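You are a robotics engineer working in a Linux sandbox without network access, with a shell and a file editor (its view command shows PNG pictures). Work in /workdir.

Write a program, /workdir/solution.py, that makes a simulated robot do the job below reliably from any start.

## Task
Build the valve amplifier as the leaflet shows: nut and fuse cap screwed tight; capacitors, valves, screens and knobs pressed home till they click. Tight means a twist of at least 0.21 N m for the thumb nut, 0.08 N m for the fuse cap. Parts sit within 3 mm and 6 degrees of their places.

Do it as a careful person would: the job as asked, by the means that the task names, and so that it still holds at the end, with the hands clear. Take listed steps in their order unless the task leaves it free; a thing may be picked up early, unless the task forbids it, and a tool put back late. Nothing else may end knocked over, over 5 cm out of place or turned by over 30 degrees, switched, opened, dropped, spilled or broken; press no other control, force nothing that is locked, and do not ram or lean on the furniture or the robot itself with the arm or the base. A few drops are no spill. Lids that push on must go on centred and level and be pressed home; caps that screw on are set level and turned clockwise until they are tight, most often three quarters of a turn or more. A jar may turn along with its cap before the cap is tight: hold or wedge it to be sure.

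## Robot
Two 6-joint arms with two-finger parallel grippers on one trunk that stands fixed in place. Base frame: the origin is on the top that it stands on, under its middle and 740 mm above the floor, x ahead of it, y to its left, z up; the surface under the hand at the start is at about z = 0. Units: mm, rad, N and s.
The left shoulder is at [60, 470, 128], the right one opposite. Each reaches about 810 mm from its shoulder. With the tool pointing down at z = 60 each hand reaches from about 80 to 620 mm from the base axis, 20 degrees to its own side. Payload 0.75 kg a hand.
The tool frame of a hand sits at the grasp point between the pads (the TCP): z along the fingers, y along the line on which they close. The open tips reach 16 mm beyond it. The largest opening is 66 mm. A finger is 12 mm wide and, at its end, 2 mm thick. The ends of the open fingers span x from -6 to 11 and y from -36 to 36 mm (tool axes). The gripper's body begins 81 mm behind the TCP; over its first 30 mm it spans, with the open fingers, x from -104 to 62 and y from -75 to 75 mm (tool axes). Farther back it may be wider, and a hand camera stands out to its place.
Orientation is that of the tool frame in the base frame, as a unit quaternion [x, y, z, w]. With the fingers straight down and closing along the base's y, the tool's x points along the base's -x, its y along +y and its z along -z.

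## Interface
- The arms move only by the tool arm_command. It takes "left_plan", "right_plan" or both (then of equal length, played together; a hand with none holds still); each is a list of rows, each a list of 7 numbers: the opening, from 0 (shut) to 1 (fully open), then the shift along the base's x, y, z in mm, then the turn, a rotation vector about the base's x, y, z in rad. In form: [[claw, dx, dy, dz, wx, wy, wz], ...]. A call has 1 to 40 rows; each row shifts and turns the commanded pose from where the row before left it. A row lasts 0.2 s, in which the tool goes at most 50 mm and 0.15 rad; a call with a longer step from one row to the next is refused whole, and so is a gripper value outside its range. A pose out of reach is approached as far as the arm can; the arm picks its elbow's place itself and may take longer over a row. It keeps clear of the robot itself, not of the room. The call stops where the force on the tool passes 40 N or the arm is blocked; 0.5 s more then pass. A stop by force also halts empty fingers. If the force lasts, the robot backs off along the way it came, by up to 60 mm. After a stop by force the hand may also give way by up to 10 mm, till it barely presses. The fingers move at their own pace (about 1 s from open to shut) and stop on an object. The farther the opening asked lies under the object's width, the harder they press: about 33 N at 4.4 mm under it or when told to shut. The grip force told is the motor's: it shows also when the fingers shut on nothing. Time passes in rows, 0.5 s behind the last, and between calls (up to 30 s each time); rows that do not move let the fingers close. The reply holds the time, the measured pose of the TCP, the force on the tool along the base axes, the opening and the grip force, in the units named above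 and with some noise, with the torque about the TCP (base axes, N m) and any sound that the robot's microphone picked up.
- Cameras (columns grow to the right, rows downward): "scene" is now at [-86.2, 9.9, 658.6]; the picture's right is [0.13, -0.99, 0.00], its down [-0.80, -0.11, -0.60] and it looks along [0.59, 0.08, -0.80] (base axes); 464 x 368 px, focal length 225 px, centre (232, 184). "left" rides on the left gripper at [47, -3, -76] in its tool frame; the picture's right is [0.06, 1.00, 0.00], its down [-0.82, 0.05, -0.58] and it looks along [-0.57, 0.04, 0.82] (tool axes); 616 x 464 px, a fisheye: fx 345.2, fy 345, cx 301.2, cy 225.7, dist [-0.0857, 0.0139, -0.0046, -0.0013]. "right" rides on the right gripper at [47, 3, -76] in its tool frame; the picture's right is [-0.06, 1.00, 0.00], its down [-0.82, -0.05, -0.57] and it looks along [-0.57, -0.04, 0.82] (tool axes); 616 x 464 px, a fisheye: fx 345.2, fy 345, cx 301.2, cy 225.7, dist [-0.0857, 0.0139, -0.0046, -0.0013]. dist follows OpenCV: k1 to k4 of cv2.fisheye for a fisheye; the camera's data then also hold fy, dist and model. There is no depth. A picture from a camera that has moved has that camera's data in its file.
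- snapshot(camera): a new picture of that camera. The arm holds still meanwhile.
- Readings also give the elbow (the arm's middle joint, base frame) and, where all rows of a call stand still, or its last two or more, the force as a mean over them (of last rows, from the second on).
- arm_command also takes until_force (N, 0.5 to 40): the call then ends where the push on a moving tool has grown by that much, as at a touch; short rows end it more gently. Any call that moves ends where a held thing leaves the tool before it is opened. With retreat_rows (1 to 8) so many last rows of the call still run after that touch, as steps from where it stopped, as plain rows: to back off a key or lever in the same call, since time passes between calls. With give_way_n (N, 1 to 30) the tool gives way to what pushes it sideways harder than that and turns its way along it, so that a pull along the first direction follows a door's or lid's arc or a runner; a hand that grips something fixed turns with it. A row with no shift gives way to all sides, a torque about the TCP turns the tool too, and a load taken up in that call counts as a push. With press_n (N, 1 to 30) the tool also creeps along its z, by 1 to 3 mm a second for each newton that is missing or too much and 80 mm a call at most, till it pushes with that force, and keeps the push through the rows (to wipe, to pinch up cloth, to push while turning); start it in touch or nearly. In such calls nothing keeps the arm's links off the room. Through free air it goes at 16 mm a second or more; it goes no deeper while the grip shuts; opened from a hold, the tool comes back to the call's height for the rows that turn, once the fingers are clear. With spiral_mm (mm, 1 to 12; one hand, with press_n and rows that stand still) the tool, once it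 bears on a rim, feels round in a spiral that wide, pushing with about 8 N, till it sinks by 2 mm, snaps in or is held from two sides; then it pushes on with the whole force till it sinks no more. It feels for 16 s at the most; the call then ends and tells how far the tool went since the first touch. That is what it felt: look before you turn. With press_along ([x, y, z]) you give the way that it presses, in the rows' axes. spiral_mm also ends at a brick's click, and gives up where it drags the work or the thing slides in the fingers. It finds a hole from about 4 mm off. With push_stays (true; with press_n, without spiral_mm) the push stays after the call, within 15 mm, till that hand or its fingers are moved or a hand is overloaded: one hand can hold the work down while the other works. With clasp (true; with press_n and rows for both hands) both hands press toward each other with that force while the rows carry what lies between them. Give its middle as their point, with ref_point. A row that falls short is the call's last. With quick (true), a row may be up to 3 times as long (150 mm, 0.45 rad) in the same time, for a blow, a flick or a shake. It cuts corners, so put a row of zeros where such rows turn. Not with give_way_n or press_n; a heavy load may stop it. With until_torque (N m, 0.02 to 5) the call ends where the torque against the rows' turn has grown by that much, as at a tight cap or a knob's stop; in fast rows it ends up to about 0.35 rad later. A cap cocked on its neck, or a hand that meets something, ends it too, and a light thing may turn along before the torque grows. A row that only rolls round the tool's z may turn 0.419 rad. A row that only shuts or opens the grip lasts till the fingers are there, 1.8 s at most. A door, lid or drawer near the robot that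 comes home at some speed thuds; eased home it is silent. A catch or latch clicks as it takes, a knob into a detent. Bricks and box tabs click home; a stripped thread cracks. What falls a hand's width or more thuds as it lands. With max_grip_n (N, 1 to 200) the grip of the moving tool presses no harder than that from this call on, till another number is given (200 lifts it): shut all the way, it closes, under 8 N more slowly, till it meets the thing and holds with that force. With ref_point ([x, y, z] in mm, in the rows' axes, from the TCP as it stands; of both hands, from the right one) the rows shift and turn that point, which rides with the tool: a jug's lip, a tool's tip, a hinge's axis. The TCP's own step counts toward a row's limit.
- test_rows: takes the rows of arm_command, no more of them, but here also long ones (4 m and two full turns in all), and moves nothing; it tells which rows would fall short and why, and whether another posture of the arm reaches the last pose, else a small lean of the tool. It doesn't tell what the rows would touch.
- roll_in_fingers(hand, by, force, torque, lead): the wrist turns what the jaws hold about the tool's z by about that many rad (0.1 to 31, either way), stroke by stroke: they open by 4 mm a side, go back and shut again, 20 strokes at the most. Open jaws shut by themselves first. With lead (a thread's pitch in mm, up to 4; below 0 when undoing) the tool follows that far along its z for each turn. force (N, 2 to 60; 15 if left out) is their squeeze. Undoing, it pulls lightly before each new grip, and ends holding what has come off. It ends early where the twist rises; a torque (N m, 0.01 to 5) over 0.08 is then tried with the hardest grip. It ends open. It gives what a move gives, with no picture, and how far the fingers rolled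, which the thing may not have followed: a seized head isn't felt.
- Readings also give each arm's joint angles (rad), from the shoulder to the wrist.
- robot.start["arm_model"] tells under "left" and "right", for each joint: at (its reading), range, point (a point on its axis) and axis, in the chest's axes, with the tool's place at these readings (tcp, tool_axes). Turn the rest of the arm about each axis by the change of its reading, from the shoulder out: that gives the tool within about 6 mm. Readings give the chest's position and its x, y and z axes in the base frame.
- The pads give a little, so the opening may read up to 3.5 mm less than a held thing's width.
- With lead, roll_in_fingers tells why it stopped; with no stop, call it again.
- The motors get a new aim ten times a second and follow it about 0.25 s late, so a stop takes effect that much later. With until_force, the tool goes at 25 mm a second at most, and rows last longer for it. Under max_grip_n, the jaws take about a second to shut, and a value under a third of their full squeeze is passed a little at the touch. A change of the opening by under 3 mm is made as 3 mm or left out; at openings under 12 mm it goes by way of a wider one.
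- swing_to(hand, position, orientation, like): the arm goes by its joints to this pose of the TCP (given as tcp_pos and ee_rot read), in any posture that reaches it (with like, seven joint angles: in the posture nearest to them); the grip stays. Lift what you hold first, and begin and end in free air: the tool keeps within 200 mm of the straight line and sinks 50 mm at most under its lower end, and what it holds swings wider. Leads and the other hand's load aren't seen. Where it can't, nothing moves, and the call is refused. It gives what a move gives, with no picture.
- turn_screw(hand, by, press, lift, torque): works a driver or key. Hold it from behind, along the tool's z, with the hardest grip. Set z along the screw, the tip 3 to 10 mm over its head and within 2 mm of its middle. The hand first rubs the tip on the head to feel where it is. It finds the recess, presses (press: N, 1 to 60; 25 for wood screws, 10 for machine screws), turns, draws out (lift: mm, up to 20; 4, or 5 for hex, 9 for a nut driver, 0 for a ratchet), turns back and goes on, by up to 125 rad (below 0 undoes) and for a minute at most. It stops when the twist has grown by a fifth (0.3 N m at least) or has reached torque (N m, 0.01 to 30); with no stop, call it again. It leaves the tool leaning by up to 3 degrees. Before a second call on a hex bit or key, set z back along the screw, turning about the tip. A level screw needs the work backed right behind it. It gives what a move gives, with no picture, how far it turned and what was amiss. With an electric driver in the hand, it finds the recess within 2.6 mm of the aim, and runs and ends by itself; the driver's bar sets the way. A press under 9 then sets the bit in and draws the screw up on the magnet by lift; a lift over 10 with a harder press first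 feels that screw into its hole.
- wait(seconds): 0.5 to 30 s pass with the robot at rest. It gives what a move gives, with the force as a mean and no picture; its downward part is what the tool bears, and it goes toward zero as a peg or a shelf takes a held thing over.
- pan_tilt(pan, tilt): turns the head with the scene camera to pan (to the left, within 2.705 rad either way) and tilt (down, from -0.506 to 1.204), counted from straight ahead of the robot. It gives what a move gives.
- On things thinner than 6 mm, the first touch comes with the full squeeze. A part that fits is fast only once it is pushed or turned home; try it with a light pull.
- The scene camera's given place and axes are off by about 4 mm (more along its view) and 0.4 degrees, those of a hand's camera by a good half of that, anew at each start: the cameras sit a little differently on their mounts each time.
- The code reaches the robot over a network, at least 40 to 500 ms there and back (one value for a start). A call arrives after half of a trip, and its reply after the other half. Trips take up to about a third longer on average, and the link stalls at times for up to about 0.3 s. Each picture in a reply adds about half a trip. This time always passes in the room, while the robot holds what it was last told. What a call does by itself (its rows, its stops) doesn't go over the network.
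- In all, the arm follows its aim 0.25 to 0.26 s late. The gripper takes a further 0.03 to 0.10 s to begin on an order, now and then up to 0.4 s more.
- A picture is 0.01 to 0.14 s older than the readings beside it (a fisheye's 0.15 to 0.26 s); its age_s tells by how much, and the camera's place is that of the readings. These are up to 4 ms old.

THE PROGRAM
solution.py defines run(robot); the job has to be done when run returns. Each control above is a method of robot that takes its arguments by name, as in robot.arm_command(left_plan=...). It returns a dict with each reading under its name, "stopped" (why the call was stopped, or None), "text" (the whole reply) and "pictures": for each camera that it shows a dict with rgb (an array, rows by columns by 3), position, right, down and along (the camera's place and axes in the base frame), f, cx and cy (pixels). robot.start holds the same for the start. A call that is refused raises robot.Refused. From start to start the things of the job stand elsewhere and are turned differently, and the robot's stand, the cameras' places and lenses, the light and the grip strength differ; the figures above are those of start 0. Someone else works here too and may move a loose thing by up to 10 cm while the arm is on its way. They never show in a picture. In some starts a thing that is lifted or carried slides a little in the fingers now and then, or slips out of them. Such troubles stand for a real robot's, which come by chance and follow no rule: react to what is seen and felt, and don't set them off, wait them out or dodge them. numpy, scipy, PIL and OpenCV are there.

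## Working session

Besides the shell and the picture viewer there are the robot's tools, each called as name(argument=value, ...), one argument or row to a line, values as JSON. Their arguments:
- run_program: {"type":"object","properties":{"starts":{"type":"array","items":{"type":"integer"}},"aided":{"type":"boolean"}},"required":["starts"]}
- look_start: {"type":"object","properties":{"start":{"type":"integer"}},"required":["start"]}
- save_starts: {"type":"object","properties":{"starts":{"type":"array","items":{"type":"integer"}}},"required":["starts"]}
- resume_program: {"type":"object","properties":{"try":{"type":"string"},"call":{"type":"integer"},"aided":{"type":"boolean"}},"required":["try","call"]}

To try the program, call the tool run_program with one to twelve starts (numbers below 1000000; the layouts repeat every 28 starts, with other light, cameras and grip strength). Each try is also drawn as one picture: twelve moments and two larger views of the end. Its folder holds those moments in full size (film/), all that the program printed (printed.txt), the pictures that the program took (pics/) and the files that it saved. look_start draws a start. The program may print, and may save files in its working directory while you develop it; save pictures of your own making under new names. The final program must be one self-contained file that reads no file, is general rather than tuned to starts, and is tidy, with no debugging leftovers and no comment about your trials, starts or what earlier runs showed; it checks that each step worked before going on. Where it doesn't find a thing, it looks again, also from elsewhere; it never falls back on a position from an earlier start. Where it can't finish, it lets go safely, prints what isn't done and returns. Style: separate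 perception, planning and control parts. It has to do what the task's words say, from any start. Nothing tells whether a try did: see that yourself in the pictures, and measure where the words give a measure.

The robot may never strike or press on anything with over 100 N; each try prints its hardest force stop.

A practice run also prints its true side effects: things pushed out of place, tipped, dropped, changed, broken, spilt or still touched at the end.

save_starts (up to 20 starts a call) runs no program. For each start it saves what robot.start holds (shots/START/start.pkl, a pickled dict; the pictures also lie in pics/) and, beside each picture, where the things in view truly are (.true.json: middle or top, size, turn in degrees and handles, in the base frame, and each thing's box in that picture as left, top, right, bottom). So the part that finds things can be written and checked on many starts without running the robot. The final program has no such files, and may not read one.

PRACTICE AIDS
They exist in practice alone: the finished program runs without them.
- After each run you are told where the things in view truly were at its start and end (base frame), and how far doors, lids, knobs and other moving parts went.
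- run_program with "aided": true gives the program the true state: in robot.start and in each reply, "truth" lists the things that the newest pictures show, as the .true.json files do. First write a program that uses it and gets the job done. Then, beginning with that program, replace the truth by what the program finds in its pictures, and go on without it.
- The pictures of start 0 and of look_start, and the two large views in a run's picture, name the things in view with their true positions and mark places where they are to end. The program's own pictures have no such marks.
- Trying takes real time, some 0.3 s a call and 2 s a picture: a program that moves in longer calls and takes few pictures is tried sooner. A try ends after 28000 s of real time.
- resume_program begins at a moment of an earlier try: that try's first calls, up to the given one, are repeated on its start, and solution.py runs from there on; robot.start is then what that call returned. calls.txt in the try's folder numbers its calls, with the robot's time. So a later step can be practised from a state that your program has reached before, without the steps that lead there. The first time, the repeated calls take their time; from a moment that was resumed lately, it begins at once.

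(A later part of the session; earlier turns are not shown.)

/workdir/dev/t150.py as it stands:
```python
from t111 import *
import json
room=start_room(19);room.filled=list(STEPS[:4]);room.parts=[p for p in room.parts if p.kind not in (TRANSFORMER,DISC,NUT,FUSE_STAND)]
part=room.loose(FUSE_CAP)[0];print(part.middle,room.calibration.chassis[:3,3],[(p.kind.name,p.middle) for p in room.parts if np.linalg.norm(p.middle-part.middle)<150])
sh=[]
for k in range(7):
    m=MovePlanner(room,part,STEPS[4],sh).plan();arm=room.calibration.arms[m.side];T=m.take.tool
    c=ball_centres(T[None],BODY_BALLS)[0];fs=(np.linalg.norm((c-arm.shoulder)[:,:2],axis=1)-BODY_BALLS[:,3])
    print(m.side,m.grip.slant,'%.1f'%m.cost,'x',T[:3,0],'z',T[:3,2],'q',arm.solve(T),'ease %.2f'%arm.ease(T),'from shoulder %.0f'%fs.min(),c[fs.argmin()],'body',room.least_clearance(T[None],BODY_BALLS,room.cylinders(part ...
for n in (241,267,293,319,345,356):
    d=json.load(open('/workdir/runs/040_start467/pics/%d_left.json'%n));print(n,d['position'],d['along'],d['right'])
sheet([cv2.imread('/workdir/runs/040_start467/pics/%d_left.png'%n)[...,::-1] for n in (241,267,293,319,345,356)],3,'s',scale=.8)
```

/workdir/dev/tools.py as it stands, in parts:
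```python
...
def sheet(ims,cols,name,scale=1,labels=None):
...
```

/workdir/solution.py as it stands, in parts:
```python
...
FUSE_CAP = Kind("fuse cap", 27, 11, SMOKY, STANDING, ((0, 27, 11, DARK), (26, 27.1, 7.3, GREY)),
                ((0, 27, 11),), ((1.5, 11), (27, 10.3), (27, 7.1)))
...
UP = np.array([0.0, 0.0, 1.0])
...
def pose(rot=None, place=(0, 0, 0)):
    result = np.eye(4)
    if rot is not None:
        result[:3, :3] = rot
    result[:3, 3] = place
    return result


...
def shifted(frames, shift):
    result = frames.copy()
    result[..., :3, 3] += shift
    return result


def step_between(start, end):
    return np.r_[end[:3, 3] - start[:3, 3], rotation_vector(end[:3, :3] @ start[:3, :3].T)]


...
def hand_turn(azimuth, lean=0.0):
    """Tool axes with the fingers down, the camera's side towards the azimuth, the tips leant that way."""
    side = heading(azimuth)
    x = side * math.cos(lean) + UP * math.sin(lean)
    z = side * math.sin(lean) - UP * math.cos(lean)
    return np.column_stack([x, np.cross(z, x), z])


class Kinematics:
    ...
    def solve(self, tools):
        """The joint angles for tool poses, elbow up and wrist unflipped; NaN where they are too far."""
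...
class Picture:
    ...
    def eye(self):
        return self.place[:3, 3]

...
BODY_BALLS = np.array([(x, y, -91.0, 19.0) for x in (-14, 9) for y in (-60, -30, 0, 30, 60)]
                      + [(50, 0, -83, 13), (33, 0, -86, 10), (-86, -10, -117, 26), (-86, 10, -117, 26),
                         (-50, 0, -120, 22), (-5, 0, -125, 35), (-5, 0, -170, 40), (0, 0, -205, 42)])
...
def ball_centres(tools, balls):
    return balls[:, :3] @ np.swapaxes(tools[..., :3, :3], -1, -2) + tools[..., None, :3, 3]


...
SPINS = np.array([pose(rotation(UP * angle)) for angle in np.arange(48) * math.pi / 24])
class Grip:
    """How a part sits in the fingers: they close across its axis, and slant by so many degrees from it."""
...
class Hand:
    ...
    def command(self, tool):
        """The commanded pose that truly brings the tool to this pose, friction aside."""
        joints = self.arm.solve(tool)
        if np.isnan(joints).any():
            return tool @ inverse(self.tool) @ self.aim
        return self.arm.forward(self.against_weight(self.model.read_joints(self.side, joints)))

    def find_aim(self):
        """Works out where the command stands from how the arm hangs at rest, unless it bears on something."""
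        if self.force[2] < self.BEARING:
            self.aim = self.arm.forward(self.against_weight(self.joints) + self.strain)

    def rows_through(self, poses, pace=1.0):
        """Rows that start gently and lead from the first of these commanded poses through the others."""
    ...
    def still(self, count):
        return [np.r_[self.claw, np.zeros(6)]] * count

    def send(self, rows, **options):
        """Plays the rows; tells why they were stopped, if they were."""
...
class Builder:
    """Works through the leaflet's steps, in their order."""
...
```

```bash
cd /workdir/dev; cat > t151.py <<'E'
import glob, numpy as np
from PIL import Image
for s in (448,):
    im = Image.open(f'/workdir/runs/040_start{s}/film.png'); print(im.size)
    for f in sorted(glob.glob(f'/workdir/runs/040_start{s}/film/*.png'))[-1:]:
        print(f, Image.open(f).size)
    print(sorted(glob.glob(f'/workdir/runs/040_start{s}/pics/*'))[-6:])
E
python3 t151.py
```

```text
(1280, 1000)
/workdir/runs/040_start448/film/11_2001s.png (640, 400)
['/workdir/runs/040_start448/pics/879_right.json', '/workdir/runs/040_start448/pics/879_right.png', '/workdir/runs/040_start448/pics/883_right.json', '/workdir/runs/040_start448/pics/883_right.png', '/workdir/runs/040_start448/pics/887_right.json', '/workdir/runs/040_start448/pics/887_right.png']
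```

```bash
cd /workdir/dev; cat > t151.py <<'E'
import glob, numpy as np
from PIL import Image
from tools import sheet
S=(448,452,453,454,457,458,459,460,463,467,468,470)
im=Image.open('/workdir/runs/040_start448/film.png'); 
for k in range(2):
    ims=[np.array(Image.open(f'/workdir/runs/040_start{s}/film.png').convert('RGB'))[600:1000] for s in S[6*k:6*k+6]]
    sheet(ims,2,'end%d'%k,scale=.8,labels=[str(s) for s in S[6*k:6*k+6]])
E
python3 t151.py; OMP_NUM_THREADS=1 timeout 200 python3 t150.py 2>&1 | cut -c1-330; cmp ../solution.py final_040.py
```

```text
[139.26 380.13  13.5 ] [193.54 198.87   0.  ] [('blue knob', array([232.01, 432.74,   9.75])), ('fuse cap', array([139.26, 380.13,  13.5 ]))]
left 36 26.8 x [-0.78  0.21  0.59] z [-0.57  0.15 -0.81] q [0.55 0.01 2.51 0.18 1.24 0.17] ease 0.49 from shoulder 122 [156.78 375.43 119.22] body [17.52] [300.  380.   13.5]
left 43 27.6 x [-0.73  0.1   0.68] z [-0.68  0.09 -0.73] q [0.45 0.1  2.48 0.23 1.3  0.18] ease 0.52 from shoulder 131 [169.49 376.15 116.75] body [21.53] [300.  380.   13.5]
left 36 38.8 x [-0.78  0.21  0.59] z [-0.57  0.15 -0.81] q [0.55 0.01 2.51 0.18 1.24 0.17] ease 0.49 from shoulder 122 [156.78 375.43 119.22] body [17.52] [300.  380.   13.5]
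left 43 39.6 x [-0.73  0.1   0.68] z [-0.68  0.09 -0.73] q [0.45 0.1  2.48 0.23 1.3  0.18] ease 0.52 from shoulder 131 [169.49 376.15 116.75] body [21.53] [300.  380.   13.5]
left 28 41.1 x [-0.62  0.62  0.47] z [-0.33  0.33 -0.88] q [ 0.82 -0.11  2.56  0.02  1.18  0.02] ease 0.44 from shoulder 106 [138.75 380.64 122.7 ] body [8.11] [300.  380.   13.5]
left 36 50.8 x [-0.78  0.21  0.59] z [-0.57  0.15 -0.81] q [0.55 0.01 2.51 0.18 1.24 0.17] ease 0.49 from shoulder 122 [156.78 375.43 119.22] body [17.52] [300.  380.   13.5]
left 43 51.6 x [-0.73  0.1   0.68] z [-0.68  0.09 -0.73] q [0.45 0.1  2.48 0.23 1.3  0.18] ease 0.52 from shoulder 131 [169.49 376.15 116.75] body [21.53] [300.  380.   13.5]
241 [161.7, 346.8, 194.9] [-0.0006, -0.0898, -0.996] [0.5782, 0.8126, -0.0736]
267 [157.4, 346.4, 193.8] [-0.0045, -0.085, -0.9964] [0.5702, 0.8182, -0.0724]
293 [179.1, 397.7, 192.0] [0.0064, -0.3451, -0.9386] [0.2578, 0.9074, -0.3319]
319 [157.9, 346.4, 192.9] [-0.0118, -0.081, -0.9967] [0.5683, 0.8195, -0.0733]
345 [149.6, 331.3, 195.9] [0.0701, 0.0389, -0.9968] [0.3772, 0.924, 0.0626]
356 [181.6, 396.3, 194.7] [0.024, -0.352, -0.9357] [0.2716, 0.9031, -0.3327]
```

View /workdir/runs/040_start448/film.png

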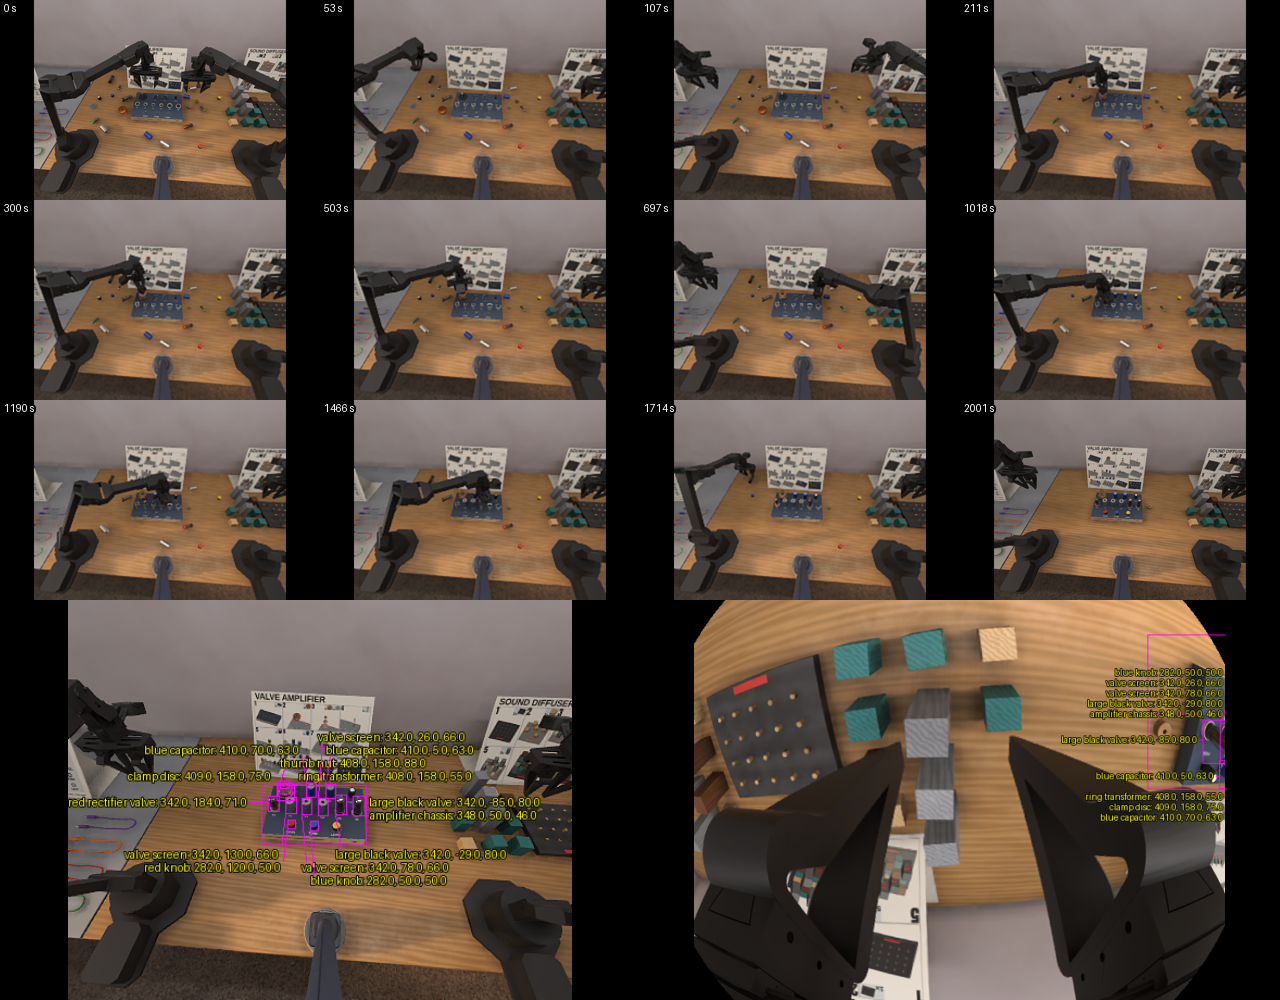

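```bash
cd /workdir/dev; ls *.py | tr '\n' ' ' | cut -c1-1500; echo; cat dbg_plain.py; grep -n -i "robot's body\|would meet" -r ../runs/*/printed.txt | cut -c1-260 | awk -F: '{print $1}' | sort | uniq -c; grep -n -i -B6 -A6 "would meet" ../runs/024_start327/printed.txt | cut -c1-330 | head -60
```

```text
an1.py an2.py an3.py an4.py an5.py an6.py an7.py build.py dbg.py dbg_deck.py dbg_fall.py dbg_nut.py dbg_plain.py dbg_screw.py e1.py e2.py e200.py e201.py e202.py e203.py e3.py e4.py e5.py e6.py e_cal.py e_tmp.py ed.py exp1.py exp2.py exp_base.py final_027.py final_040.py fing.py fit2.py fitmodel.py kin0.py lib.py lint.py mkres.py mock.py ov.py sfm.py shots.py t1.py t10.py t100.py t101.py t102.py t103.py t104.py t105.py t106.py t107.py t108.py t109.py t11.py t110.py t111.py t112.py t113.py t114.py t115.py t116.py t117.py t118.py t119.py t12.py t120.py t121.py t122.py t123.py t124.py t125.py t126.py t127.py t128.py t129.py t13.py t130.py t131.py t132.py t133.py t134.py t135.py t136.py t137.py t138.py t139.py t14.py t140.py t141.py t142.py t143.py t144.py t145.py t146.py t147.py t148.py t149.py t15.py t150.py t151.py t16.py t17.py t18.py t19.py t2.py t20.py t21.py t22.py t23.py t24.py t25.py t26.py t27.py t28.py t29.py t3.py t30.py t31.py t32.py t33.py t34.py t35.py t36.py t37.py t4.py t40.py t41.py t42.py t43.py t44.py t45.py t46.py t47.py t48.py t49.py t5.py t50.py t51.py t52.py t53.py t54.py t55.py t56.py t57.py t58.py t59.py t6.py t60.py t61.py t62.py t63.py t64.py t65.py t66.py t67.py t68.py t69.py t7.py t70.py t71.py t72.py t73.py t74.py t75.py t76.py t77.py t78.py t79.py t8.py t80.py t81.py t82.py t83.py t84.py t85.py t86.py t87.py t88.py t89.py t9.py t90.py t91.py t92.py t93.py t94.py t95.py t96.py t97.py t98.py t99.py tools.py v1.py 

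import pickle, time, traceback, random, resource
LOG=[];_call=Rig.call;_look=Hand.look;_build=Builder.build;STATE={};RIG=[]
QUIET=('_tcp_pos','_ee_rot','_ft_force','_moment','_finger_gap','_grasp_force','_joint angles','_elbow','chest ','head pan','joints allow','mean force','stops so far')
def VARIANT(name,options):
    v=random.SystemRandom().choice(options);note('variant',name,v);return v
def save():
    rig=RIG[0];room=rig.room
    pickle.dump(dict(log=LOG,cal=rig.calibration.__dict__|{'arms':None},leaflet=room.leaflet if room else None,wall=room.wall if room else 2000,bare=room.bare if room else None),open('log.pkl','wb'))
def note(*a,**k):
    STATE.update(k)
    if a[0]=='=====': STATE['step']=a[1];save()
    if a[0]=='picture':
        if a[1]: LOG[-1]['tag']=a[1]+' '+STATE.get('step','')
        return
    if a[0] in('look','track'): LOG[-1]['tag']=a[0]+' '+STATE.get('step','')
    t=[e['o']['t'] for e in LOG[-5:] if 't' in e['o']]
    open('notes.txt','a').write('[%d %.0fs] '%(len(LOG),t[-1] if t else 0)+' '.join(str(x) if not isinstance(x,float) else '%.2f'%x for x in a).replace('array','')+'\n')
    if a[0] in('GIVEN UP','CRASH'): print(*a)
def call(self,control,**a):
    r=_call(self,control,**a)
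    if r.get('t',0)>3600: raise RuntimeError('too long')
    a={k:np.array(v,np.float32) if 'plan' in k else v for k,v in a.items()}
    extra=' | '.join(l for l in r['text'].split('\n') if l.strip() and not any(k in l for k in QUIET) and not l.startswith('t:') and not l.startswith('truth'))
    LOG.append(dict(kind=control,args=a,o={k:v for k,v in r.items() if k not in('pictures','text','truth') and 'chest' not in k and 'elbow' not in k},tool={h:x.tool for h,x in self.hands.items()},text=extra if control!='snapshot' else '',tag='',chassis=self.calibration.chassis if self.calibration.chassis_places else None,state=dict(STATE)))
    if control!='snapshot' and (extra or r['stopped']): note('   ',(extra or r['stopped'])[:150])
    if control=='snapshot':
        LOG[-1]['data']={k:v for k,v in r['pictures'][a['camera']].items() if k!='rgb'}
        if 'truth' in r: LOG[-1]['truth']=[(t['name'],t['centre'],t.get('tilt'),t.get('foot_top_z')) for t in r['truth']]
        if self.room: LOG[-1].update(parts=[(p.kind.name,p.foot,p.axis) for p in self.room.parts],filled=[s.name for s in self.room.filled])
    return r
def look(self):
    p=_look(self);LOG[-1].update(place=p.place,side=self.side,gap=self.gap,joints=self.joints,mount=self.model.mount(self.side),balance=self.balance);return p
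def build(self):
    RIG.append(self.rig)
    try: _build(self)
    except Exception: print(traceback.format_exc());note('CRASH')
    note('END','cpu',time.process_time(),'MB',resource.getrusage(resource.RUSAGE_SELF).ru_maxrss//1024);save()
Rig.call=call;Hand.look=look;Builder.build=build
np.set_printoptions(precision=1,suppress=True,linewidth=170)
      4 ../runs/007_start0/printed.txt
```

```bash
cd /workdir/dev; cat src/40_hand.py; sed -n 1,149p src/10_geometry.py | grep -n "BALLS\|def \|class " 
```

```text
# =====================================================================================================
# Control: one hand
# =====================================================================================================

class Trouble(Exception):
    """Something has not worked out."""


class Hand:
    """Moves one arm in calibrated coordinates and keeps its latest readings."""

    ROW_SHIFT, ROW_TURN, ROW_SWING = 45.0, 0.14, 0.13
    PLAY, PLAY_PER_LOAD = np.radians([0.12, 0.28, 0.33, 0.13, 0.15, 0.18]), np.radians([0, 0.08, 0, 0, 0, 0])
    STIFFNESS = np.array([43.0, 265.0, 227.0, 78.0, 37.0, 10.4]) * 1000    # N mm per rad
    BEARING = 7.0    # N; more than friction feigns

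    def __init__(self, rig, side):
        self.rig, self.side = rig, side
        self.model = rig.calibration
        self.arm = self.model.arms[side]
        self.take_readings(rig.robot.start)
        self.aim, self.strain = self.read_pose, np.zeros(6)
        self.claw, self.load, self.balance = 1.0, NO_BALLS, 1.0

    def take_readings(self, reply):
        side = self.side
        rough = np.array(reply[side + "_joint angles"], float)[[0, 1, 3, 4, 5, 6]]
        self.joints = self.arm.refine(rough, np.array(reply[side + "_tcp_pos"], float))
        self.read_pose = self.arm.forward(self.joints)
        self.force = np.array(reply[side + "_ft_force"], float)
        self.gap = float(reply[side + "_finger_gap"])

    @property
    def tool(self):
        """The true pose of the tool."""
        return self.model.tool(self.side, self.joints)

    @property
    def posture(self):
        return self.model.true_joints(self.side, self.joints)

    @property
    def play(self):
        """How far friction makes each joint lag behind its command; the shoulder lags the more, the more it bears."""
        return self.PLAY + self.PLAY_PER_LOAD * np.abs(self.arm.weight_torques(*self.arm.chain(self.joints)))

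    @property
    def parking(self):
        return pose(hand_turn(math.pi), self.arm.shoulder + [220, 0, 130])

    def against_weight(self, joints):
        """The joint command under which the arm's weight lets it hang at these readings."""
        return joints - 850 * self.arm.weight_torques(*self.arm.chain(joints)) / self.STIFFNESS

    def command(self, tool):
        """The commanded pose that truly brings the tool to this pose, friction aside."""
        joints = self.arm.solve(tool)
        if np.isnan(joints).any():
            return tool @ inverse(self.tool) @ self.aim
        return self.arm.forward(self.against_weight(self.model.read_joints(self.side, joints)))

    def find_aim(self):
        """Works out where the command stands from how the arm hangs at rest, unless it bears on something."""
        if self.force[2] < self.BEARING:
            self.aim = self.arm.forward(self.against_weight(self.joints) + self.strain)

    def rows_through(self, poses, pace=1.0):
        """Rows that start gently and lead from the first of these commanded poses through the others."""
        steps = np.array([step_between(a, b) for a, b in zip(poses, poses[1:])])
        swings = np.nan_to_num(np.abs(np.diff(self.arm.solve(np.array(poses))[:, 1:3], axis=0))).max(1)
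        lengths = np.max([np.linalg.norm(steps[:, :3], axis=1) / self.ROW_SHIFT,
                          np.linalg.norm(steps[:, 3:], axis=1) / self.ROW_TURN, swings / self.ROW_SWING], 0) + 1e-9
        ends = np.cumsum(lengths)
        marks = np.cumsum(np.minimum(0.35 * np.arange(1, ends[-1] / pace + 4), pace))
        marks = marks[:np.searchsorted(marks, ends[-1]) + 1]
        rows, here = [], poses[0]
        for mark in marks * ends[-1] / marks[-1]:
            i = min(np.searchsorted(ends, mark), len(steps) - 1)
            there = nudged(poses[i], steps[i] * (1 - (ends[i] - mark) / lengths[i]))
            rows.append(np.r_[self.claw, step_between(here, there)])
            here = there
        return rows

    def roll_rows(self, angle, step=ROW_TURN):
        """Rows that turn the tool about its own axis, clockwise as seen from behind."""
        count = math.ceil(abs(angle) / step + 1e-9)
        return [np.r_[self.claw, 0, 0, 0, self.aim[:3, 2] * angle / count]] * count

    def rows_down(self, depth, speed):
        return self.rows_through([self.aim, shifted(self.aim, -UP * depth)], speed / 5 / self.ROW_SHIFT)

    def still(self, count):
        return [np.r_[self.claw, np.zeros(6)]] * count

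    def send(self, rows, **options):
        """Plays the rows; tells why they were stopped, if they were."""
        while rows:
            now, rows = rows[:40], rows[40:]
            reply = self.rig.call("arm_command", **{self.side + "_plan": [row.tolist() for row in now]}, **options)
            aims, play = [self.aim], self.play
            for row in now:
                aims.append(nudged(aims[-1], row[1:]))
            for change in np.nan_to_num(np.diff(self.arm.solve(np.array(aims)), axis=0)):
                self.strain = np.clip(self.strain + change, -play, play)
            self.aim = aims[-1]
            if "row's line" in reply["text"]:
                way = unit(step_between(aims[0], aims[-1])[:3])
                self.aim = shifted(self.aim, way * (step_between(self.aim, self.read_pose)[:3] @ way))
                break
            if reply["stopped"] or "out of reach" in reply["text"]:
                self.aim, self.strain = self.read_pose, np.zeros(6)
                break
        if "left the tool" in reply["text"] and not self.rig.latched:
            raise Trouble("the part has slipped out of the fingers")
        return reply["stopped"]

    def go(self, goal, speed=60.0, rest=2, push=0.0, **options):
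        """Goes straight to a goal, first taking up the play of the joints that turn back.

        The joints are soft: with a push, in N straight down, the command leads by just what they give under it.
        """
        wanted, pace = self.command(goal), speed / 5 / self.ROW_SHIFT
        joints = self.arm.solve(wanted)
        if np.isnan(joints + self.arm.solve(self.aim)).any():
            return self.send(self.rows_through([self.aim, wanted], pace) + self.still(rest), **options)
        _, points, axes = self.arm.chain(self.posture)
        give = np.cross(axes, goal[:3, 3] - points) @ (-UP * push) / self.STIFFNESS
        change = joints + give - self.against_weight(self.joints)
        slack = (np.sign(change) * self.play - self.strain) * np.minimum(np.abs(change) / self.play, 1)
        taut = self.arm.forward(self.arm.solve(self.aim) + slack)
        end = self.arm.forward(joints + give + self.strain + slack)
        rows = self.rows_through([self.aim, taut]) + self.rows_through([taut, end], pace)
        return self.send(rows + self.still(rest), **options)

    def correct(self, goal, speed=60.0, rest=2, **options):
        """Goes to a goal from rest in free air, allowing for how far the arm now hangs off its command."""
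        self.find_aim()
        return self.go(goal, speed, rest, **options)

    def relax(self):
        """Takes the command back to where the arm stands, so that it stays there when it lets go of something fixed."""
        with suppress(Trouble):
            self.send(self.rows_through([self.aim, self.arm.forward(self.against_weight(self.joints))]) + self.still(2))
        self.strain = np.zeros(6)

    def settle(self, goal, sideways, upwards):
        """Corrects in free air until the tool is within so many mm of the goal, or comes no nearer."""
        for _ in range(5):
            miss = step_between(self.tool, goal)
            if np.hypot(*miss[:2]) < sideways and abs(miss[2]) < upwards and np.linalg.norm(miss[3:]) < 0.02:
                break
            self.correct(shifted(goal, -UP * miss[2] * (abs(miss[2]) < upwards)))
        note('   settled', _, step_between(self.tool, goal)[:3], np.degrees(step_between(self.tool, goal)[3:]))
        miss = step_between(self.tool, goal)
        if np.hypot(*miss[:2]) > sideways + 4 or abs(miss[2]) > upwards + 12:
            raise Trouble(f"the {self.side} hand does not get where it is to be")

    def make_up(self, goal, speed):
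        """Steps on down by what the arm has fallen short of a goal; tells whether it bears on something."""
        for _ in range(4):
            short = self.tool[2, 3] - goal[2, 3]
            if short < 1.5 or self.force[2] > self.BEARING:
                break
            self.send(self.rows_down(min(short, 4), speed) + self.still(2))
            if self.tool[2, 3] - goal[2, 3] > short - 0.5 and self.force[2] > self.BEARING - 2:
                return True
        return self.force[2] > self.BEARING

    def rise(self, height, speed=90.0):
        """Goes straight up, as far as the arm reaches."""
        heights = [h for h in np.arange(height, 10, -5) if self.arm.ease(shifted(self.tool, UP * h)) > -0.1]
        self.go(shifted(self.tool, UP * max(heights, default=10)), speed, 0)

    def touch_down(self, depth):
        """Lowers the tool slowly, by at most so many mm, till it meets something."""
        self.send(self.rows_down(depth, 15), until_force=self.BEARING)

    def roll_to(self, spin):
        """The roll that takes the last joint to this angle."""
        return self.arm.sign * (self.posture[5] - spin)

    def twist(self, angle, step, torque):
        """Rolls clockwise by at most this angle; tells whether it has met this torque."""
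        return "torque grew" in (self.send(self.roll_rows(angle, step), until_torque=torque) or "")

    def open_to(self, gap):
        self.claw = min(gap / MAX_GAP, 1.0)
        self.send(self.still(2))

    def shut(self):
        self.claw = 0.0
        self.send(self.still(3))

    def travel(self, goal, *then, rest=0):
        """Goes to a posture on a clear path and straight on through further tool poses; if stopped, more warily."""
        balls = hand_balls(max(self.gap, self.claw * MAX_GAP), self.load)
        for margin, pace in ((22, 1.0), (45, 0.6), (70, 0.4)):
            path = transit(self.rig.room, self.arm, self.posture, goal, balls, margin)
            self.find_aim()
            poses = [self.command(tool) for tool in (*map(self.arm.forward, path), *then)]
            stopped = self.send(self.rows_through([self.aim] + poses, pace) + self.still(rest))
            if not stopped and np.linalg.norm(self.aim[:3, 3] - poses[-1][:3, 3]) < 15:
                return
            note('TRAVEL STOP', margin)
            self.rise(25, 50.0)
        raise Trouble(f"the {self.side} arm finds no free way")

    def come_over(self, tool, height):
        """Travels to a tool pose by way of one above it."""
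        heights = [h for h in np.linspace(height, 0, 5) if self.arm.ease(shifted(tool, UP * h)) > -0.1]
        goal = self.arm.solve(shifted(tool, UP * max(heights, default=0)))
        if np.isnan(goal).any():
            raise Trouble(f"the {self.side} arm does not reach that far")
        self.travel(goal, tool, rest=2)

    def park(self):
        if np.linalg.norm(self.tool[:3, 3] - self.parking[:3, 3]) > 40:
            self.travel(self.arm.solve(self.parking))

    def look(self):
        picture = Picture(self.rig.call("snapshot", camera=self.side)["pictures"][self.side], self.balance)
        picture.taken = self.side, self.joints, self.gap
        self.rig.place(picture)
        return picture


class Rig:
    """The robot: its calibration, its hands, its head and its ear."""

    def __init__(self, robot):
        self.robot = robot
        self.calibration = Calibration()
        self.room, self.latched = None, False
        self.hands = {side: Hand(self, side) for side in SIDES}

    def call(self, control, **arguments):
        try:
            reply = getattr(self.robot, control)(**arguments)
        except self.robot.Refused as refusal:
            raise Trouble(f"the robot refuses: {refusal}") from refusal
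        for side, hand in self.hands.items():
            if side + "_tcp_pos" in reply:
                hand.take_readings(reply)
        sounds = str(reply.get("heard"))
        latest = max(("snap", "click", "pop"), key=sounds.rfind)
        if latest in sounds:
            self.latched = latest != "pop"
        return reply

    def use(self, side):
        """That hand, with the other one out of its way."""
        for other, hand in self.hands.items():
            if other != side:
                hand.park()
        return self.hands[side]

    def place(self, picture):
        """Gives a hand camera's picture its pose by the present calibration."""
        side, joints, gap = picture.taken
        tool = self.calibration.tool(side, joints)
        picture.place = tool @ self.calibration.mount(side)
        picture.block_fingers(tool, gap)

    def overview(self):
        data = self.call("snapshot", camera="scene")["pictures"]["scene"]
        table = np.stack(np.meshgrid(np.arange(100, 420, 8.0), np.arange(-420, 420, 8.0), [0]), -1).reshape(-1, 3)
        return Picture(data, white_balance(Picture(data), table))
10:def unit(v):
14:def heading(angle):
18:def rotation(vector):
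22:def rotation_vector(matrix):
26:def turn_between(a, b):
32:def pose(rot=None, place=(0, 0, 0)):
40:def inverse(frame):
44:def carry(frame, points):
48:def nudged(frame, step):
53:def shifted(frames, shift):
59:def step_between(start, end):
63:def square_to(axis):
69:def hand_turn(azimuth, lean=0.0):
77:class Kinematics:
87:    def __init__(self, side):
91:    def chain(self, q):
105:    def forward(self, q):
108:    def refine(self, q, place):
114:    def wrist(self, tools):
117:    def solve(self, tools):
133:    def ease(self, tools):
141:    def weight_torques(self, tool, points, axes):
```

```bash
cd /workdir/dev; grep -n -i "would meet" -r ../runs/*/notes.txt | cut -c1-260 | awk -F: '{print $1}' | sort | uniq -c; grep -n -i -B8 -A8 "would meet" ../runs/024_start327/notes.txt | cut -c1-250 | head -70; cat dbg_nut.py; sed -n 1,140p src/30_room.py
```

```text
     10 ../runs/015_start101/notes.txt
     24 ../runs/015_start108/notes.txt
      9 ../runs/015_start116/notes.txt
     17 ../runs/024_start324/notes.txt
      5 ../runs/024_start327/notes.txt
     30 ../runs/025_start364/notes.txt
     20 ../runs/025_start386/notes.txt
      1 ../runs/026_start392/notes.txt
      1 ../runs/026_start396/notes.txt
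      1 ../runs/038_start392/notes.txt
135-[220 474s] first [ 1.5 -1.1 -3.3] [ 1.  -1.3  5.9]
136-[221 476s] peck [ 1.  -1.  -8.3] [-0.3  0.4] [ 1.6 -2.4  4. ] 4.50
137-[221 476s] gap 4.50 of 6.30
138-[222 478s] down [ 1.3 -1.6  1.7] [-1.9  1.3 18.1] 4.50
139-[226 482s] ===== fuse cap
140-[228 486s] look fuse cap standing fit 0.04 view 1.00 way 0.00 0.00 moved [ 0.9 -0.3  0. ] turn 0.00
141-[230 489s] look fuse cap standing fit 0.40 view 1.00 way 0.00 0.00 moved [ 1.1 -0.   0. ] turn 0.00
142-[230 489s] plan left 36 21.95 6.00 [140.4 380.1  13.5] [0. 0. 1.] -> (([300. , 380. ,  13.5]), 'standing')
143:[231 492s]     left hand out of reach, approached as far as the arm can: row 5 (row 5: the arm would meet the robot's body; short by 10.0 mm and 0.14 rad)
144-[231 492s] TRAVEL STOP 22
145:[236 499s]     left hand out of reach, approached as far as the arm can: row 2 (row 2: the arm would meet the robot's body; short by 3.0 mm and 0.0 rad)
146-[238 502s]    settled 4 [-0.1  2.5  0.5] [ 0.3  0.1 -0.3]
147:[239 504s]     left hand out of reach, approached as far as the arm can: row 4 (row 4: the arm would meet the robot's body; short by 7.0 mm and 0.0 rad)
148:[240 505s]     left hand out of reach, approached as far as the arm can: row 1 (row 1: the arm would meet the robot's body; short by 3.0 mm and 0.017 rad)
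149-[240 505s] at False [ -0.2  -0.1 -13.6] [ 2.9 -5.   6.2]
150:[241 506s]     left hand out of reach, approached as far as the arm can: row 1 (row 1: the arm would meet the robot's body; short by 3.0 mm and 0.017 rad)
151-[241 506s] at False [ -0.2  -0.2 -13.5] [ 2.6 -5.3  5.7]
152-[242 507s] gap 21.50 of 22
153-[242 507s] taken [-13.2  -1.9  35. ] [ 33.8   0.3 -46.2]
154-[243 509s] gap 21.20 of 22
155-[244 511s] gap 21.50 of 22
156-[245 512s]    settled 1 [1.5 0.2 0.3] [ 0.  -0.1 -0. ]
157-[246 515s]     stopped in row 8 (left hand): the force on the tool changed by as much as was asked; the commanded pose now lies on the row's line, as far along as th
158-[246 515s] touch z off -0.23 [1.7 0.1 1.4]
# ---- practice only: the nut is first turned on its head, then the job goes on as it would
STEPS=STEPS[:3];LIE=[True];_collar=collar_shows;_down=Carry.set_down
def collar_shows(picture,nut): return _collar(picture,nut.reversed() if LIE[0] else nut)
def set_down(self,stop,stance):
    _down(self,stop,stance)
    if self.kind is NUT and stop.state==STANDING and LIE[0]: LIE[0]=False;note('EXERCISE nut is on its head now')
Carry.set_down=set_down


# =====================================================================================================
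# Planning: clearance, paths and views
# =====================================================================================================

FINGER_BALLS = np.array([(x, y, z, r) for xs, y, z, r in (
    ((-4.5, 7.5), 1.3, 14.5, 1.5), ((-3.5, 7.5), 2.6, 8.0, 2.6), ((-3.0, 7.5), 4.3, 0.0, 4.0),
    ((-5.0, 8.0), 6.8, -10.0, 6.0), ((-7.0, 8.0), 10.5, -24.0, 8.5), ((-10.0, 9.0), 15.0, -40.0, 12.0),
    ((-15.0, 15.0), 18.0, -60.0, 15.0)) for x in xs])
BODY_BALLS = np.array([(x, y, -91.0, 19.0) for x in (-14, 9) for y in (-60, -30, 0, 30, 60)]
                      + [(50, 0, -83, 13), (33, 0, -86, 10), (-86, -10, -117, 26), (-86, 10, -117, 26),
                         (-50, 0, -120, 22), (-5, 0, -125, 35), (-5, 0, -170, 40), (0, 0, -205, 42)])
NO_BALLS = np.zeros((0, 4))


def hand_balls(gap, load=NO_BALLS):
    """Balls (centre, radius) in the tool frame that fill the hand and what it holds."""
    finger = FINGER_BALLS + [0, gap / 2, 0, 0]
    return np.r_[finger, finger * [1, -1, 1, 1], BODY_BALLS, load]


def ball_centres(tools, balls):
    return balls[:, :3] @ np.swapaxes(tools[..., :3, :3], -1, -2) + tools[..., None, :3, 3]


def corner_distance(sideways, lengthways):
    """The signed distance from a prism, given those from its outline and from its ends."""
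    outside = np.sqrt(np.maximum(sideways, 0) ** 2 + np.maximum(lengthways, 0) ** 2)
    return outside + np.minimum(np.maximum(sideways, lengthways), 0)


class Room:
    """What the arms have to keep clear of."""

    CELL = 5.0
    CORNER = np.array([-100.0, -900.0])
    CLUTTER_HEIGHT = 95.0
    TABLE_FRONT, TABLE_BACK = -35.0, 720.0

    def __init__(self, calibration, leaflet, wall):
        self.calibration, self.leaflet, self.wall = calibration, leaflet, wall
        self.parts, self.filled = [], []
        steps = np.meshgrid(np.arange(180), np.arange(380), [0], indexing="ij")
        self.cells = np.stack(steps, -1)[:, :, 0] * self.CELL + np.r_[self.CORNER, 0]
        self.bare = self.cells[..., 0] < self.TABLE_FRONT
        self.to_clutter = np.full(self.bare.shape, -50.0, np.float32)

    def update_clutter(self):
        """Whatever place was neither seen bare nor is taken by a known thing may hold someone else's things."""
        self.bare |= self.from_known(self.cells + 8 * UP, self.cylinders()) < 14
        clutter = cv2.morphologyEx(np.uint8(~self.bare), cv2.MORPH_OPEN, np.ones((3, 3)))
        outside, inside = (cv2.distanceTransform(mask, cv2.DIST_L2, 5) for mask in (1 - clutter, clutter))
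        self.to_clutter = (outside - inside) * np.float32(self.CELL)

    @property
    def seated(self):
        return [Part.at(seat.kind, seat.frame(self.calibration.chassis, seat.home)) for seat in self.filled]

    def loose(self, kind):
        return [part for part in self.parts if payload(part).kind is kind]

    def fittings(self):
        """Rows of middle, axis, radius and half height for what stands out of the deck."""
        posts = ([(*BOLT, 3, BOLT_TOP), (*FUSE_HOLDER, 7, HOLDER_TOP)] + [(*at, 3, SHAFT_TOP) for at in DIALS.values()]
                 + [(x, y, r + 1, RIM_TOP) for x, y, *_, r in (*VALVE_RINGS.values(), *CLIP_RINGS.values())])
        return [(*carry(self.calibration.chassis, [x, y, (top + DECK) / 2]), *UP, r, (top - DECK) / 2)
                for x, y, r, top in posts]

    def cylinders(self, without=None):
        """Such rows for the robot's posts, the chassis's fittings and the parts."""
        rows = [(x, y, top / 2, *UP, r, top / 2) for x, y, r, top in ROBOT_POSTS] + self.fittings()
        rows += [row for part in (*self.parts, *self.seated) if part is not without for row in part.cylinders()]
        return np.array(rows)

    def from_furniture(self, points):
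        """Distances from the chassis's box, the wall and the leaflet, which is a board on a base with a prop behind."""
        box = np.abs(carry(inverse(self.calibration.chassis), points)) - [*DECK_HALF, DECK]
        x, y, z = np.moveaxis(carry(inverse(self.leaflet), points), -1, 0)
        before = z * math.sin(LEAFLET_LEAN) - x * math.cos(LEAFLET_LEAN)
        over = z - LEAFLET_SIZE[1] * math.cos(LEAFLET_LEAN)
        beside, wedge = np.abs(y) - LEAFLET_SIZE[0] / 2, np.maximum(before, over)
        return np.min([corner_distance(corner_distance(box[..., 0], box[..., 1]), box[..., 2]),
                       corner_distance(beside, np.maximum(wedge, np.minimum(-before - 12, z - 8))),
                       corner_distance(beside + 35, wedge), self.wall - points[..., 0]], 0)

    def from_clutter(self, points):
        sideways = sample(self.to_clutter, ((points[..., :2] - self.CORNER) / self.CELL)[..., ::-1], -50)
        return corner_distance(sideways, points[..., 2] - self.CLUTTER_HEIGHT)

    def from_known(self, points, cylinders):
        if points.size > 30000:
            halves = np.array_split(points.reshape(-1, 3), 2)
            return np.concatenate([self.from_known(half, cylinders) for half in halves]).reshape(points.shape[:-1])
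        flat, cylinders = points.reshape(-1, 3).astype(np.float32), cylinders.astype(np.float32)
        middles, axes = cylinders[:, :3], cylinders[:, 3:6]
        along = flat @ axes.T - (middles * axes).sum(1)
        squared = (flat ** 2).sum(1)[:, None] - 2 * flat @ middles.T + (middles ** 2).sum(1) - along ** 2
        near = corner_distance(np.sqrt(np.maximum(squared, 0)) - cylinders[:, 6], np.abs(along) - cylinders[:, 7])
        return np.minimum(near.min(1), self.from_furniture(flat)).reshape(points.shape[:-1])

    def distances(self, points, cylinders):
        """How far points lie from the nearest thing that stands on the table."""
        return np.minimum(self.from_known(points, cylinders), self.from_clutter(points))

    def clearances(self, tools, balls, cylinders):
        """For each tool pose and each ball, its clearance from things and its height over the table."""
        centres = ball_centres(tools, balls)
        return self.distances(centres, cylinders) - balls[:, 3], centres[..., 2] - balls[:, 3]

    def least_clearance(self, tools, balls, cylinders):
        return np.minimum(*self.clearances(tools, balls, cylinders)).min(-1)

    def in_work_area(self, points):
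        """Which points lie over the part of the table where this job's things can be."""
        return (off_robot(points) & (points[..., 0] > self.TABLE_FRONT + 5) & (points[..., 0] < self.TABLE_BACK)
                & (self.from_furniture(points) > 0) & (np.abs(carry(inverse(self.leaflet), points)[..., 1]) < 570))

    def hidden(self, eye, points):
        """Which points the chassis or the leaflet hide from an eye."""
        steps = (eye - points)[..., None, :] * np.array([0.03, 0.07, 0.12, 0.2, 0.3, 0.45, 0.6, 0.8])[:, None]
        return (self.from_furniture(points[..., None, :] + steps) < 0).any(-1)


def travel_time(start, end):
    """Roughly how many seconds a move between two postures takes."""
    change = np.abs(end - start)
    return np.maximum(2.0 * change[..., :3].max(-1), 1.4 * change[..., 3:].max(-1))


def transit(room, arm, start, end, balls, margin):
    """Postures that lead from one to another, with the arm raised no more than needed to keep clear on the way."""
    share = np.linspace(0, 1, 5 + int(6 * travel_time(start, end)))
    cylinders, best = room.cylinders(), None
    for lift, ramp in [(0.0, 1)] + [(lift, ramp) for lift in (0.08, 0.16, 0.25, 0.35, 0.5, 0.7) for ramp in (0.3, 0.1)]:
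        hump = np.sin(np.clip(np.minimum(share, 1 - share) / ramp, 0, 1) * math.pi / 2)
        progress = np.clip(1.2 * share - 0.1, 0, 1) if ramp == 0.1 else share
        path = start + progress[:, None] * (end - start) + hump[:, None] * lift * np.array([0, -1, 0.3, 0, 0.4, 0])
        path = np.clip(path, np.minimum(arm.LOW + 0.1, np.minimum(start, end)),
                       np.maximum(arm.HIGH - 0.1, np.maximum(start, end)))
```

```bash
cd /workdir/dev; sed -n 77,149p src/10_geometry.py; sed -n 225,370p ../runs/040_start467/calls.txt | cut -c1-60 | paste - - - | head -60
```

```text
class Kinematics:
    """An arm of ideal build: its six joint angles and its tool pose."""

    UPPER_ARM = (59.55, 300.0)
    FOREARM = 300.0
    HAND = 199.7
    LOW = np.array([-3.05, -1.81, 0.035, -3.05, -1.83, -3.05])
    HIGH = np.array([3.05, 1.22, 3.10, 3.05, 2.199, 3.05])
    FLANGE = np.array([[0, 0, 1.0], [0, 1, 0], [-1, 0, 0]])

    def __init__(self, side):
        self.sign = 1 if side == "left" else -1
        self.shoulder = np.array([60.0, 470.0 * self.sign, 128.0])

    def chain(self, q):
        """The tool pose, with a point on each joint's axis and the axes."""
        s = self.sign
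        axes = np.array([[0, 0, -s], [0, 1, 0], [0, 1, 0], [-s, 0, 0], [0, 1, 0], [-s, 0, 0]], float)
        links = ([0, 0, 0], [self.UPPER_ARM[0], 0, self.UPPER_ARM[1]], [self.FOREARM, 0, 0],
                 [0, 0, 0], [0, 0, 0], [self.HAND, 0, 0])
        rot, place, points = np.eye(3), self.shoulder, np.zeros((6, 3))
        for i, angle in enumerate(q - np.array([0, 0, math.pi / 2, 0, 0, 0])):
            turn = rotation(axes[i] * angle)
            points[i], axes[i] = place, rot @ axes[i]
            rot = rot @ turn
            place = place + rot @ links[i]
        return pose(rot @ self.FLANGE, place), points, axes

    def forward(self, q):
        return self.chain(q)[0]

    def refine(self, q, place):
        """Sharpens coarse joint readings by the finer reading of the tool's place."""
        tool, points, axes = self.chain(q)
        slopes = np.cross(axes, tool[:3, 3] - points)
        return q + slopes @ np.linalg.solve(slopes.T @ slopes + 150 ** 2 * np.eye(3), place - tool[:3, 3])

    def wrist(self, tools):
        return tools[..., :3, 3] - self.HAND * tools[..., :3, 2] - self.shoulder

    def solve(self, tools):
        """The joint angles for tool poses, elbow up and wrist unflipped; NaN where they are too far."""
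        x, y, z = np.moveaxis(self.wrist(tools), -1, 0)
        upper, span = math.hypot(*self.UPPER_ARM), np.sqrt(x * x + y * y + z * z)
        span = np.where((100 < span) & (span < upper + self.FOREARM), span, np.nan)
        bend, azimuth = math.atan2(*self.UPPER_ARM), np.arctan2(y, x)
        at_shoulder = np.arccos((upper ** 2 + span ** 2 - self.FOREARM ** 2) / (2 * upper * span))
        at_elbow = np.arccos((upper ** 2 + self.FOREARM ** 2 - span ** 2) / (2 * upper * self.FOREARM))
        q2, q3 = np.arctan2(np.hypot(x, y), z) - at_shoulder - bend, math.pi - at_elbow + bend
        c, s, level, rise = np.cos(azimuth), np.sin(azimuth), np.sin(q2 + q3), np.cos(q2 + q3)
        forearm = np.array([[c * level, s * level, rise], [-s, c, 0 * c], [-c * rise, -s * rise, level]])
        m = np.moveaxis(forearm, (0, 1), (-2, -1)) @ tools[..., :3, :3] @ self.FLANGE.T
        roll, spin = np.arctan2(m[..., 1, 0], -m[..., 2, 0]), np.arctan2(m[..., 0, 1], m[..., 0, 2])
        pitch = np.arccos(np.clip(m[..., 0, 0], -1, 1))
        return np.stack([-self.sign * azimuth, q2, q3, -self.sign * roll, pitch, -self.sign * spin], -1)

    def ease(self, tools):
        """The rad that poses keep from the limits, a straight wrist or elbow and the mast; below 0: too few."""
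        q, out = self.solve(tools), np.linalg.norm(self.wrist(tools)[..., :2], axis=-1)
        spare = np.minimum(q - self.LOW - [0.17, 0.17, 0.46, 0.17, 2.18, 0.17],
                           self.HIGH - q - [0.17, 0.1, 0.1, 0.17, 0.12, 0.17])
        from_mast = np.maximum(1.56 - q[..., 0], (410 - out) / 200)
        return np.nan_to_num(np.min([spare.min(-1), out / 110 - 1, from_mast], 0), nan=-1.0)

    def weight_torques(self, tool, points, axes):
        """What the links' weight asks of each joint, in N m."""
        masses = ((0.3 * points[1] + 0.7 * points[2], 0.79, 2), (0.6 * points[2] + 0.4 * points[4], 0.74, 3),
                  (0.55 * points[4] + 0.45 * tool[:3, 3], 0.75, 6))
        torques = np.zeros(6)
        for place, mass, joints in masses:
            arm = (place - points[:joints]) * 9.81e-3 * mass
            torques[:joints] += axes[:joints, 1] * arm[:, 0] - axes[:joints, 0] * arm[:, 1]
        return torques
225 530.9 s arm_command	226 532.0 s arm_command	227 533.4 s arm_command
228 537.1 s arm_command	229 537.2 s snapshot	230 540.0 s arm_command
231 541.4 s arm_command	232 543.3 s arm_command	233 544.3 s arm_command
234 545.4 s arm_command	235 546.4 s arm_command	236 547.5 s arm_command
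237 548.5 s arm_command	238 549.4 s arm_command	239 550.3 s arm_command
240 551.1 s arm_command	241 552.2 s arm_command	242 553.2 s arm_command
243 554.3 s arm_command	244 555.3 s arm_command	245 556.4 s arm_command
246 557.4 s arm_command	247 558.3 s arm_command	248 559.1 s arm_command
249 560.0 s arm_command	250 561.0 s arm_command	251 562.1 s arm_command
252 563.5 s arm_command	253 566.7 s arm_command	254 566.8 s snapshot
255 569.8 s arm_command	256 571.2 s arm_command	257 573.3 s arm_command
258 574.7 s arm_command	259 575.8 s arm_command	260 576.8 s arm_command
261 577.9 s arm_command	262 579.0 s arm_command	263 580.0 s arm_command
264 580.9 s arm_command	265 581.9 s arm_command	266 583.4 s arm_command
267 584.4 s arm_command	268 585.5 s arm_command	269 586.5 s arm_command
270 587.6 s arm_command	271 588.6 s arm_command	272 589.6 s arm_command
273 590.5 s arm_command	274 591.6 s arm_command	275 592.6 s arm_command
276 593.7 s arm_command	277 595.1 s arm_command	278 598.5 s arm_command
279 598.7 s snapshot	280 601.9 s arm_command	281 603.4 s arm_command
282 605.2 s arm_command	283 606.3 s arm_command	284 607.3 s arm_command
285 608.4 s arm_command	286 609.5 s arm_command	287 610.5 s arm_command
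288 611.4 s arm_command	289 612.2 s arm_command	290 613.3 s arm_command
291 614.7 s arm_command	292 615.8 s arm_command	293 616.8 s arm_command
294 617.9 s arm_command	295 618.9 s arm_command	296 620.0 s arm_command
297 620.8 s arm_command	298 621.7 s arm_command	299 622.5 s arm_command
300 624.0 s arm_command	301 625.0 s arm_command	302 626.5 s arm_command
303 630.0 s arm_command	304 630.1 s snapshot	305 632.4 s arm_command
306 633.9 s arm_command	307 634.9 s arm_command	308 636.4 s arm_command
309 637.5 s arm_command	310 638.9 s arm_command	311 639.9 s arm_command
312 641.4 s arm_command	313 644.4 s arm_command	314 644.6 s snapshot
315 647.0 s arm_command	316 648.5 s arm_command	317 650.4 s arm_command
318 651.8 s arm_command	319 653.3 s arm_command	320 654.7 s arm_command
321 656.2 s arm_command	322 657.6 s arm_command	323 658.7 s arm_command
324 659.5 s arm_command	325 660.6 s arm_command	326 662.0 s arm_command
327 663.5 s arm_command	328 664.9 s arm_command	329 666.4 s arm_command
330 667.8 s arm_command	331 669.3 s arm_command	332 670.1 s arm_command
333 671.0 s arm_command	334 671.8 s arm_command	335 673.3 s arm_command
336 674.3 s arm_command	337 676.0 s arm_command	338 678.0 s arm_command
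```

```bash
cd /workdir/dev; grep -n "ROBOT_POSTS" -A3 src/05_kit.py src/24_table.py | head -20; cat > dbg_body.py <<'E'
# ---- practice only: asks which stances beside the arm's foot are allowed
def build(self):
    rig=self.rig;hand=rig.hands['left'];arm=hand.arm;robot=rig.robot
    goal=pose(hand_turn(math.pi+math.radians(-25),math.radians(30)),[260,380,150])
    hand.find_aim();hand.send(hand.rows_through([hand.aim,hand.command(goal)])+hand.still(2))
    out=[]
    for foot in ([139,380,0],[170,440,0]):
      for slant in (20,28,36,43,50,57,-48,-55,-61):
        grip=Grip(FUSE_CAP,slant)
        tools=pose(np.eye(3),foot)@SPINS@grip.tool
        ease=arm.ease(tools);c=ball_centres(tools,BODY_BALLS);fs=(np.linalg.norm((c-arm.shoulder)[...,:2],axis=-1)-BODY_BALLS[:,3]).min(-1)
        order=[i for i in np.argsort(-fs) if ease[i]>-0.1][:24:2]
        for i in sorted(order):
            T=tools[i];above=hand.command(shifted(T,UP*60));down=hand.command(T)
            rows=[np.r_[.5,step_between(hand.aim,above)]]+[np.r_[.5,step_between(above,down)/6]]*6
            try: text=robot.test_rows(left_plan=[r.tolist() for r in rows])['text']
            except robot.Refused as e: text='REFUSED %s'%e
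            out.append((foot,slant,int(i),T,down,text))
            print(foot[:2],slant,i,'fs %.0f ease %.2f'%(fs[i],ease[i]),'z',T[:2,2].round(2),arm.solve(T).round(1),'|',' '.join(text.split())[:330] if len(out)<4 else ('BODY' if 'body' in text else 'ok' if 'short' not in text else text[:80]))
    pickle.dump(out,open('body.pkl','wb'))
Builder.build=build
E
python3 build.py dbg_plain.py dbg_body.py; cp /workdir/solution.py /tmp/body.py
```

```text
src/05_kit.py:19:ROBOT_POSTS = [(0, 0, 59, 52), (0, 0, 45, 105), (-8, 0, 28, 700), (60, 470, 105, 25), (60, -470, 105, 25),
src/05_kit.py-20-               (60, 470, 98, 215), (60, -470, 98, 215)]    # x, y, radius, top
src/05_kit.py-21-MAX_GAP = 66.0
src/05_kit.py-22-TIP, TIP_EDGES, PAD = 16.0, np.array([-6.0, 11.0]), np.array([3.0, 0.0, 9.5])
```

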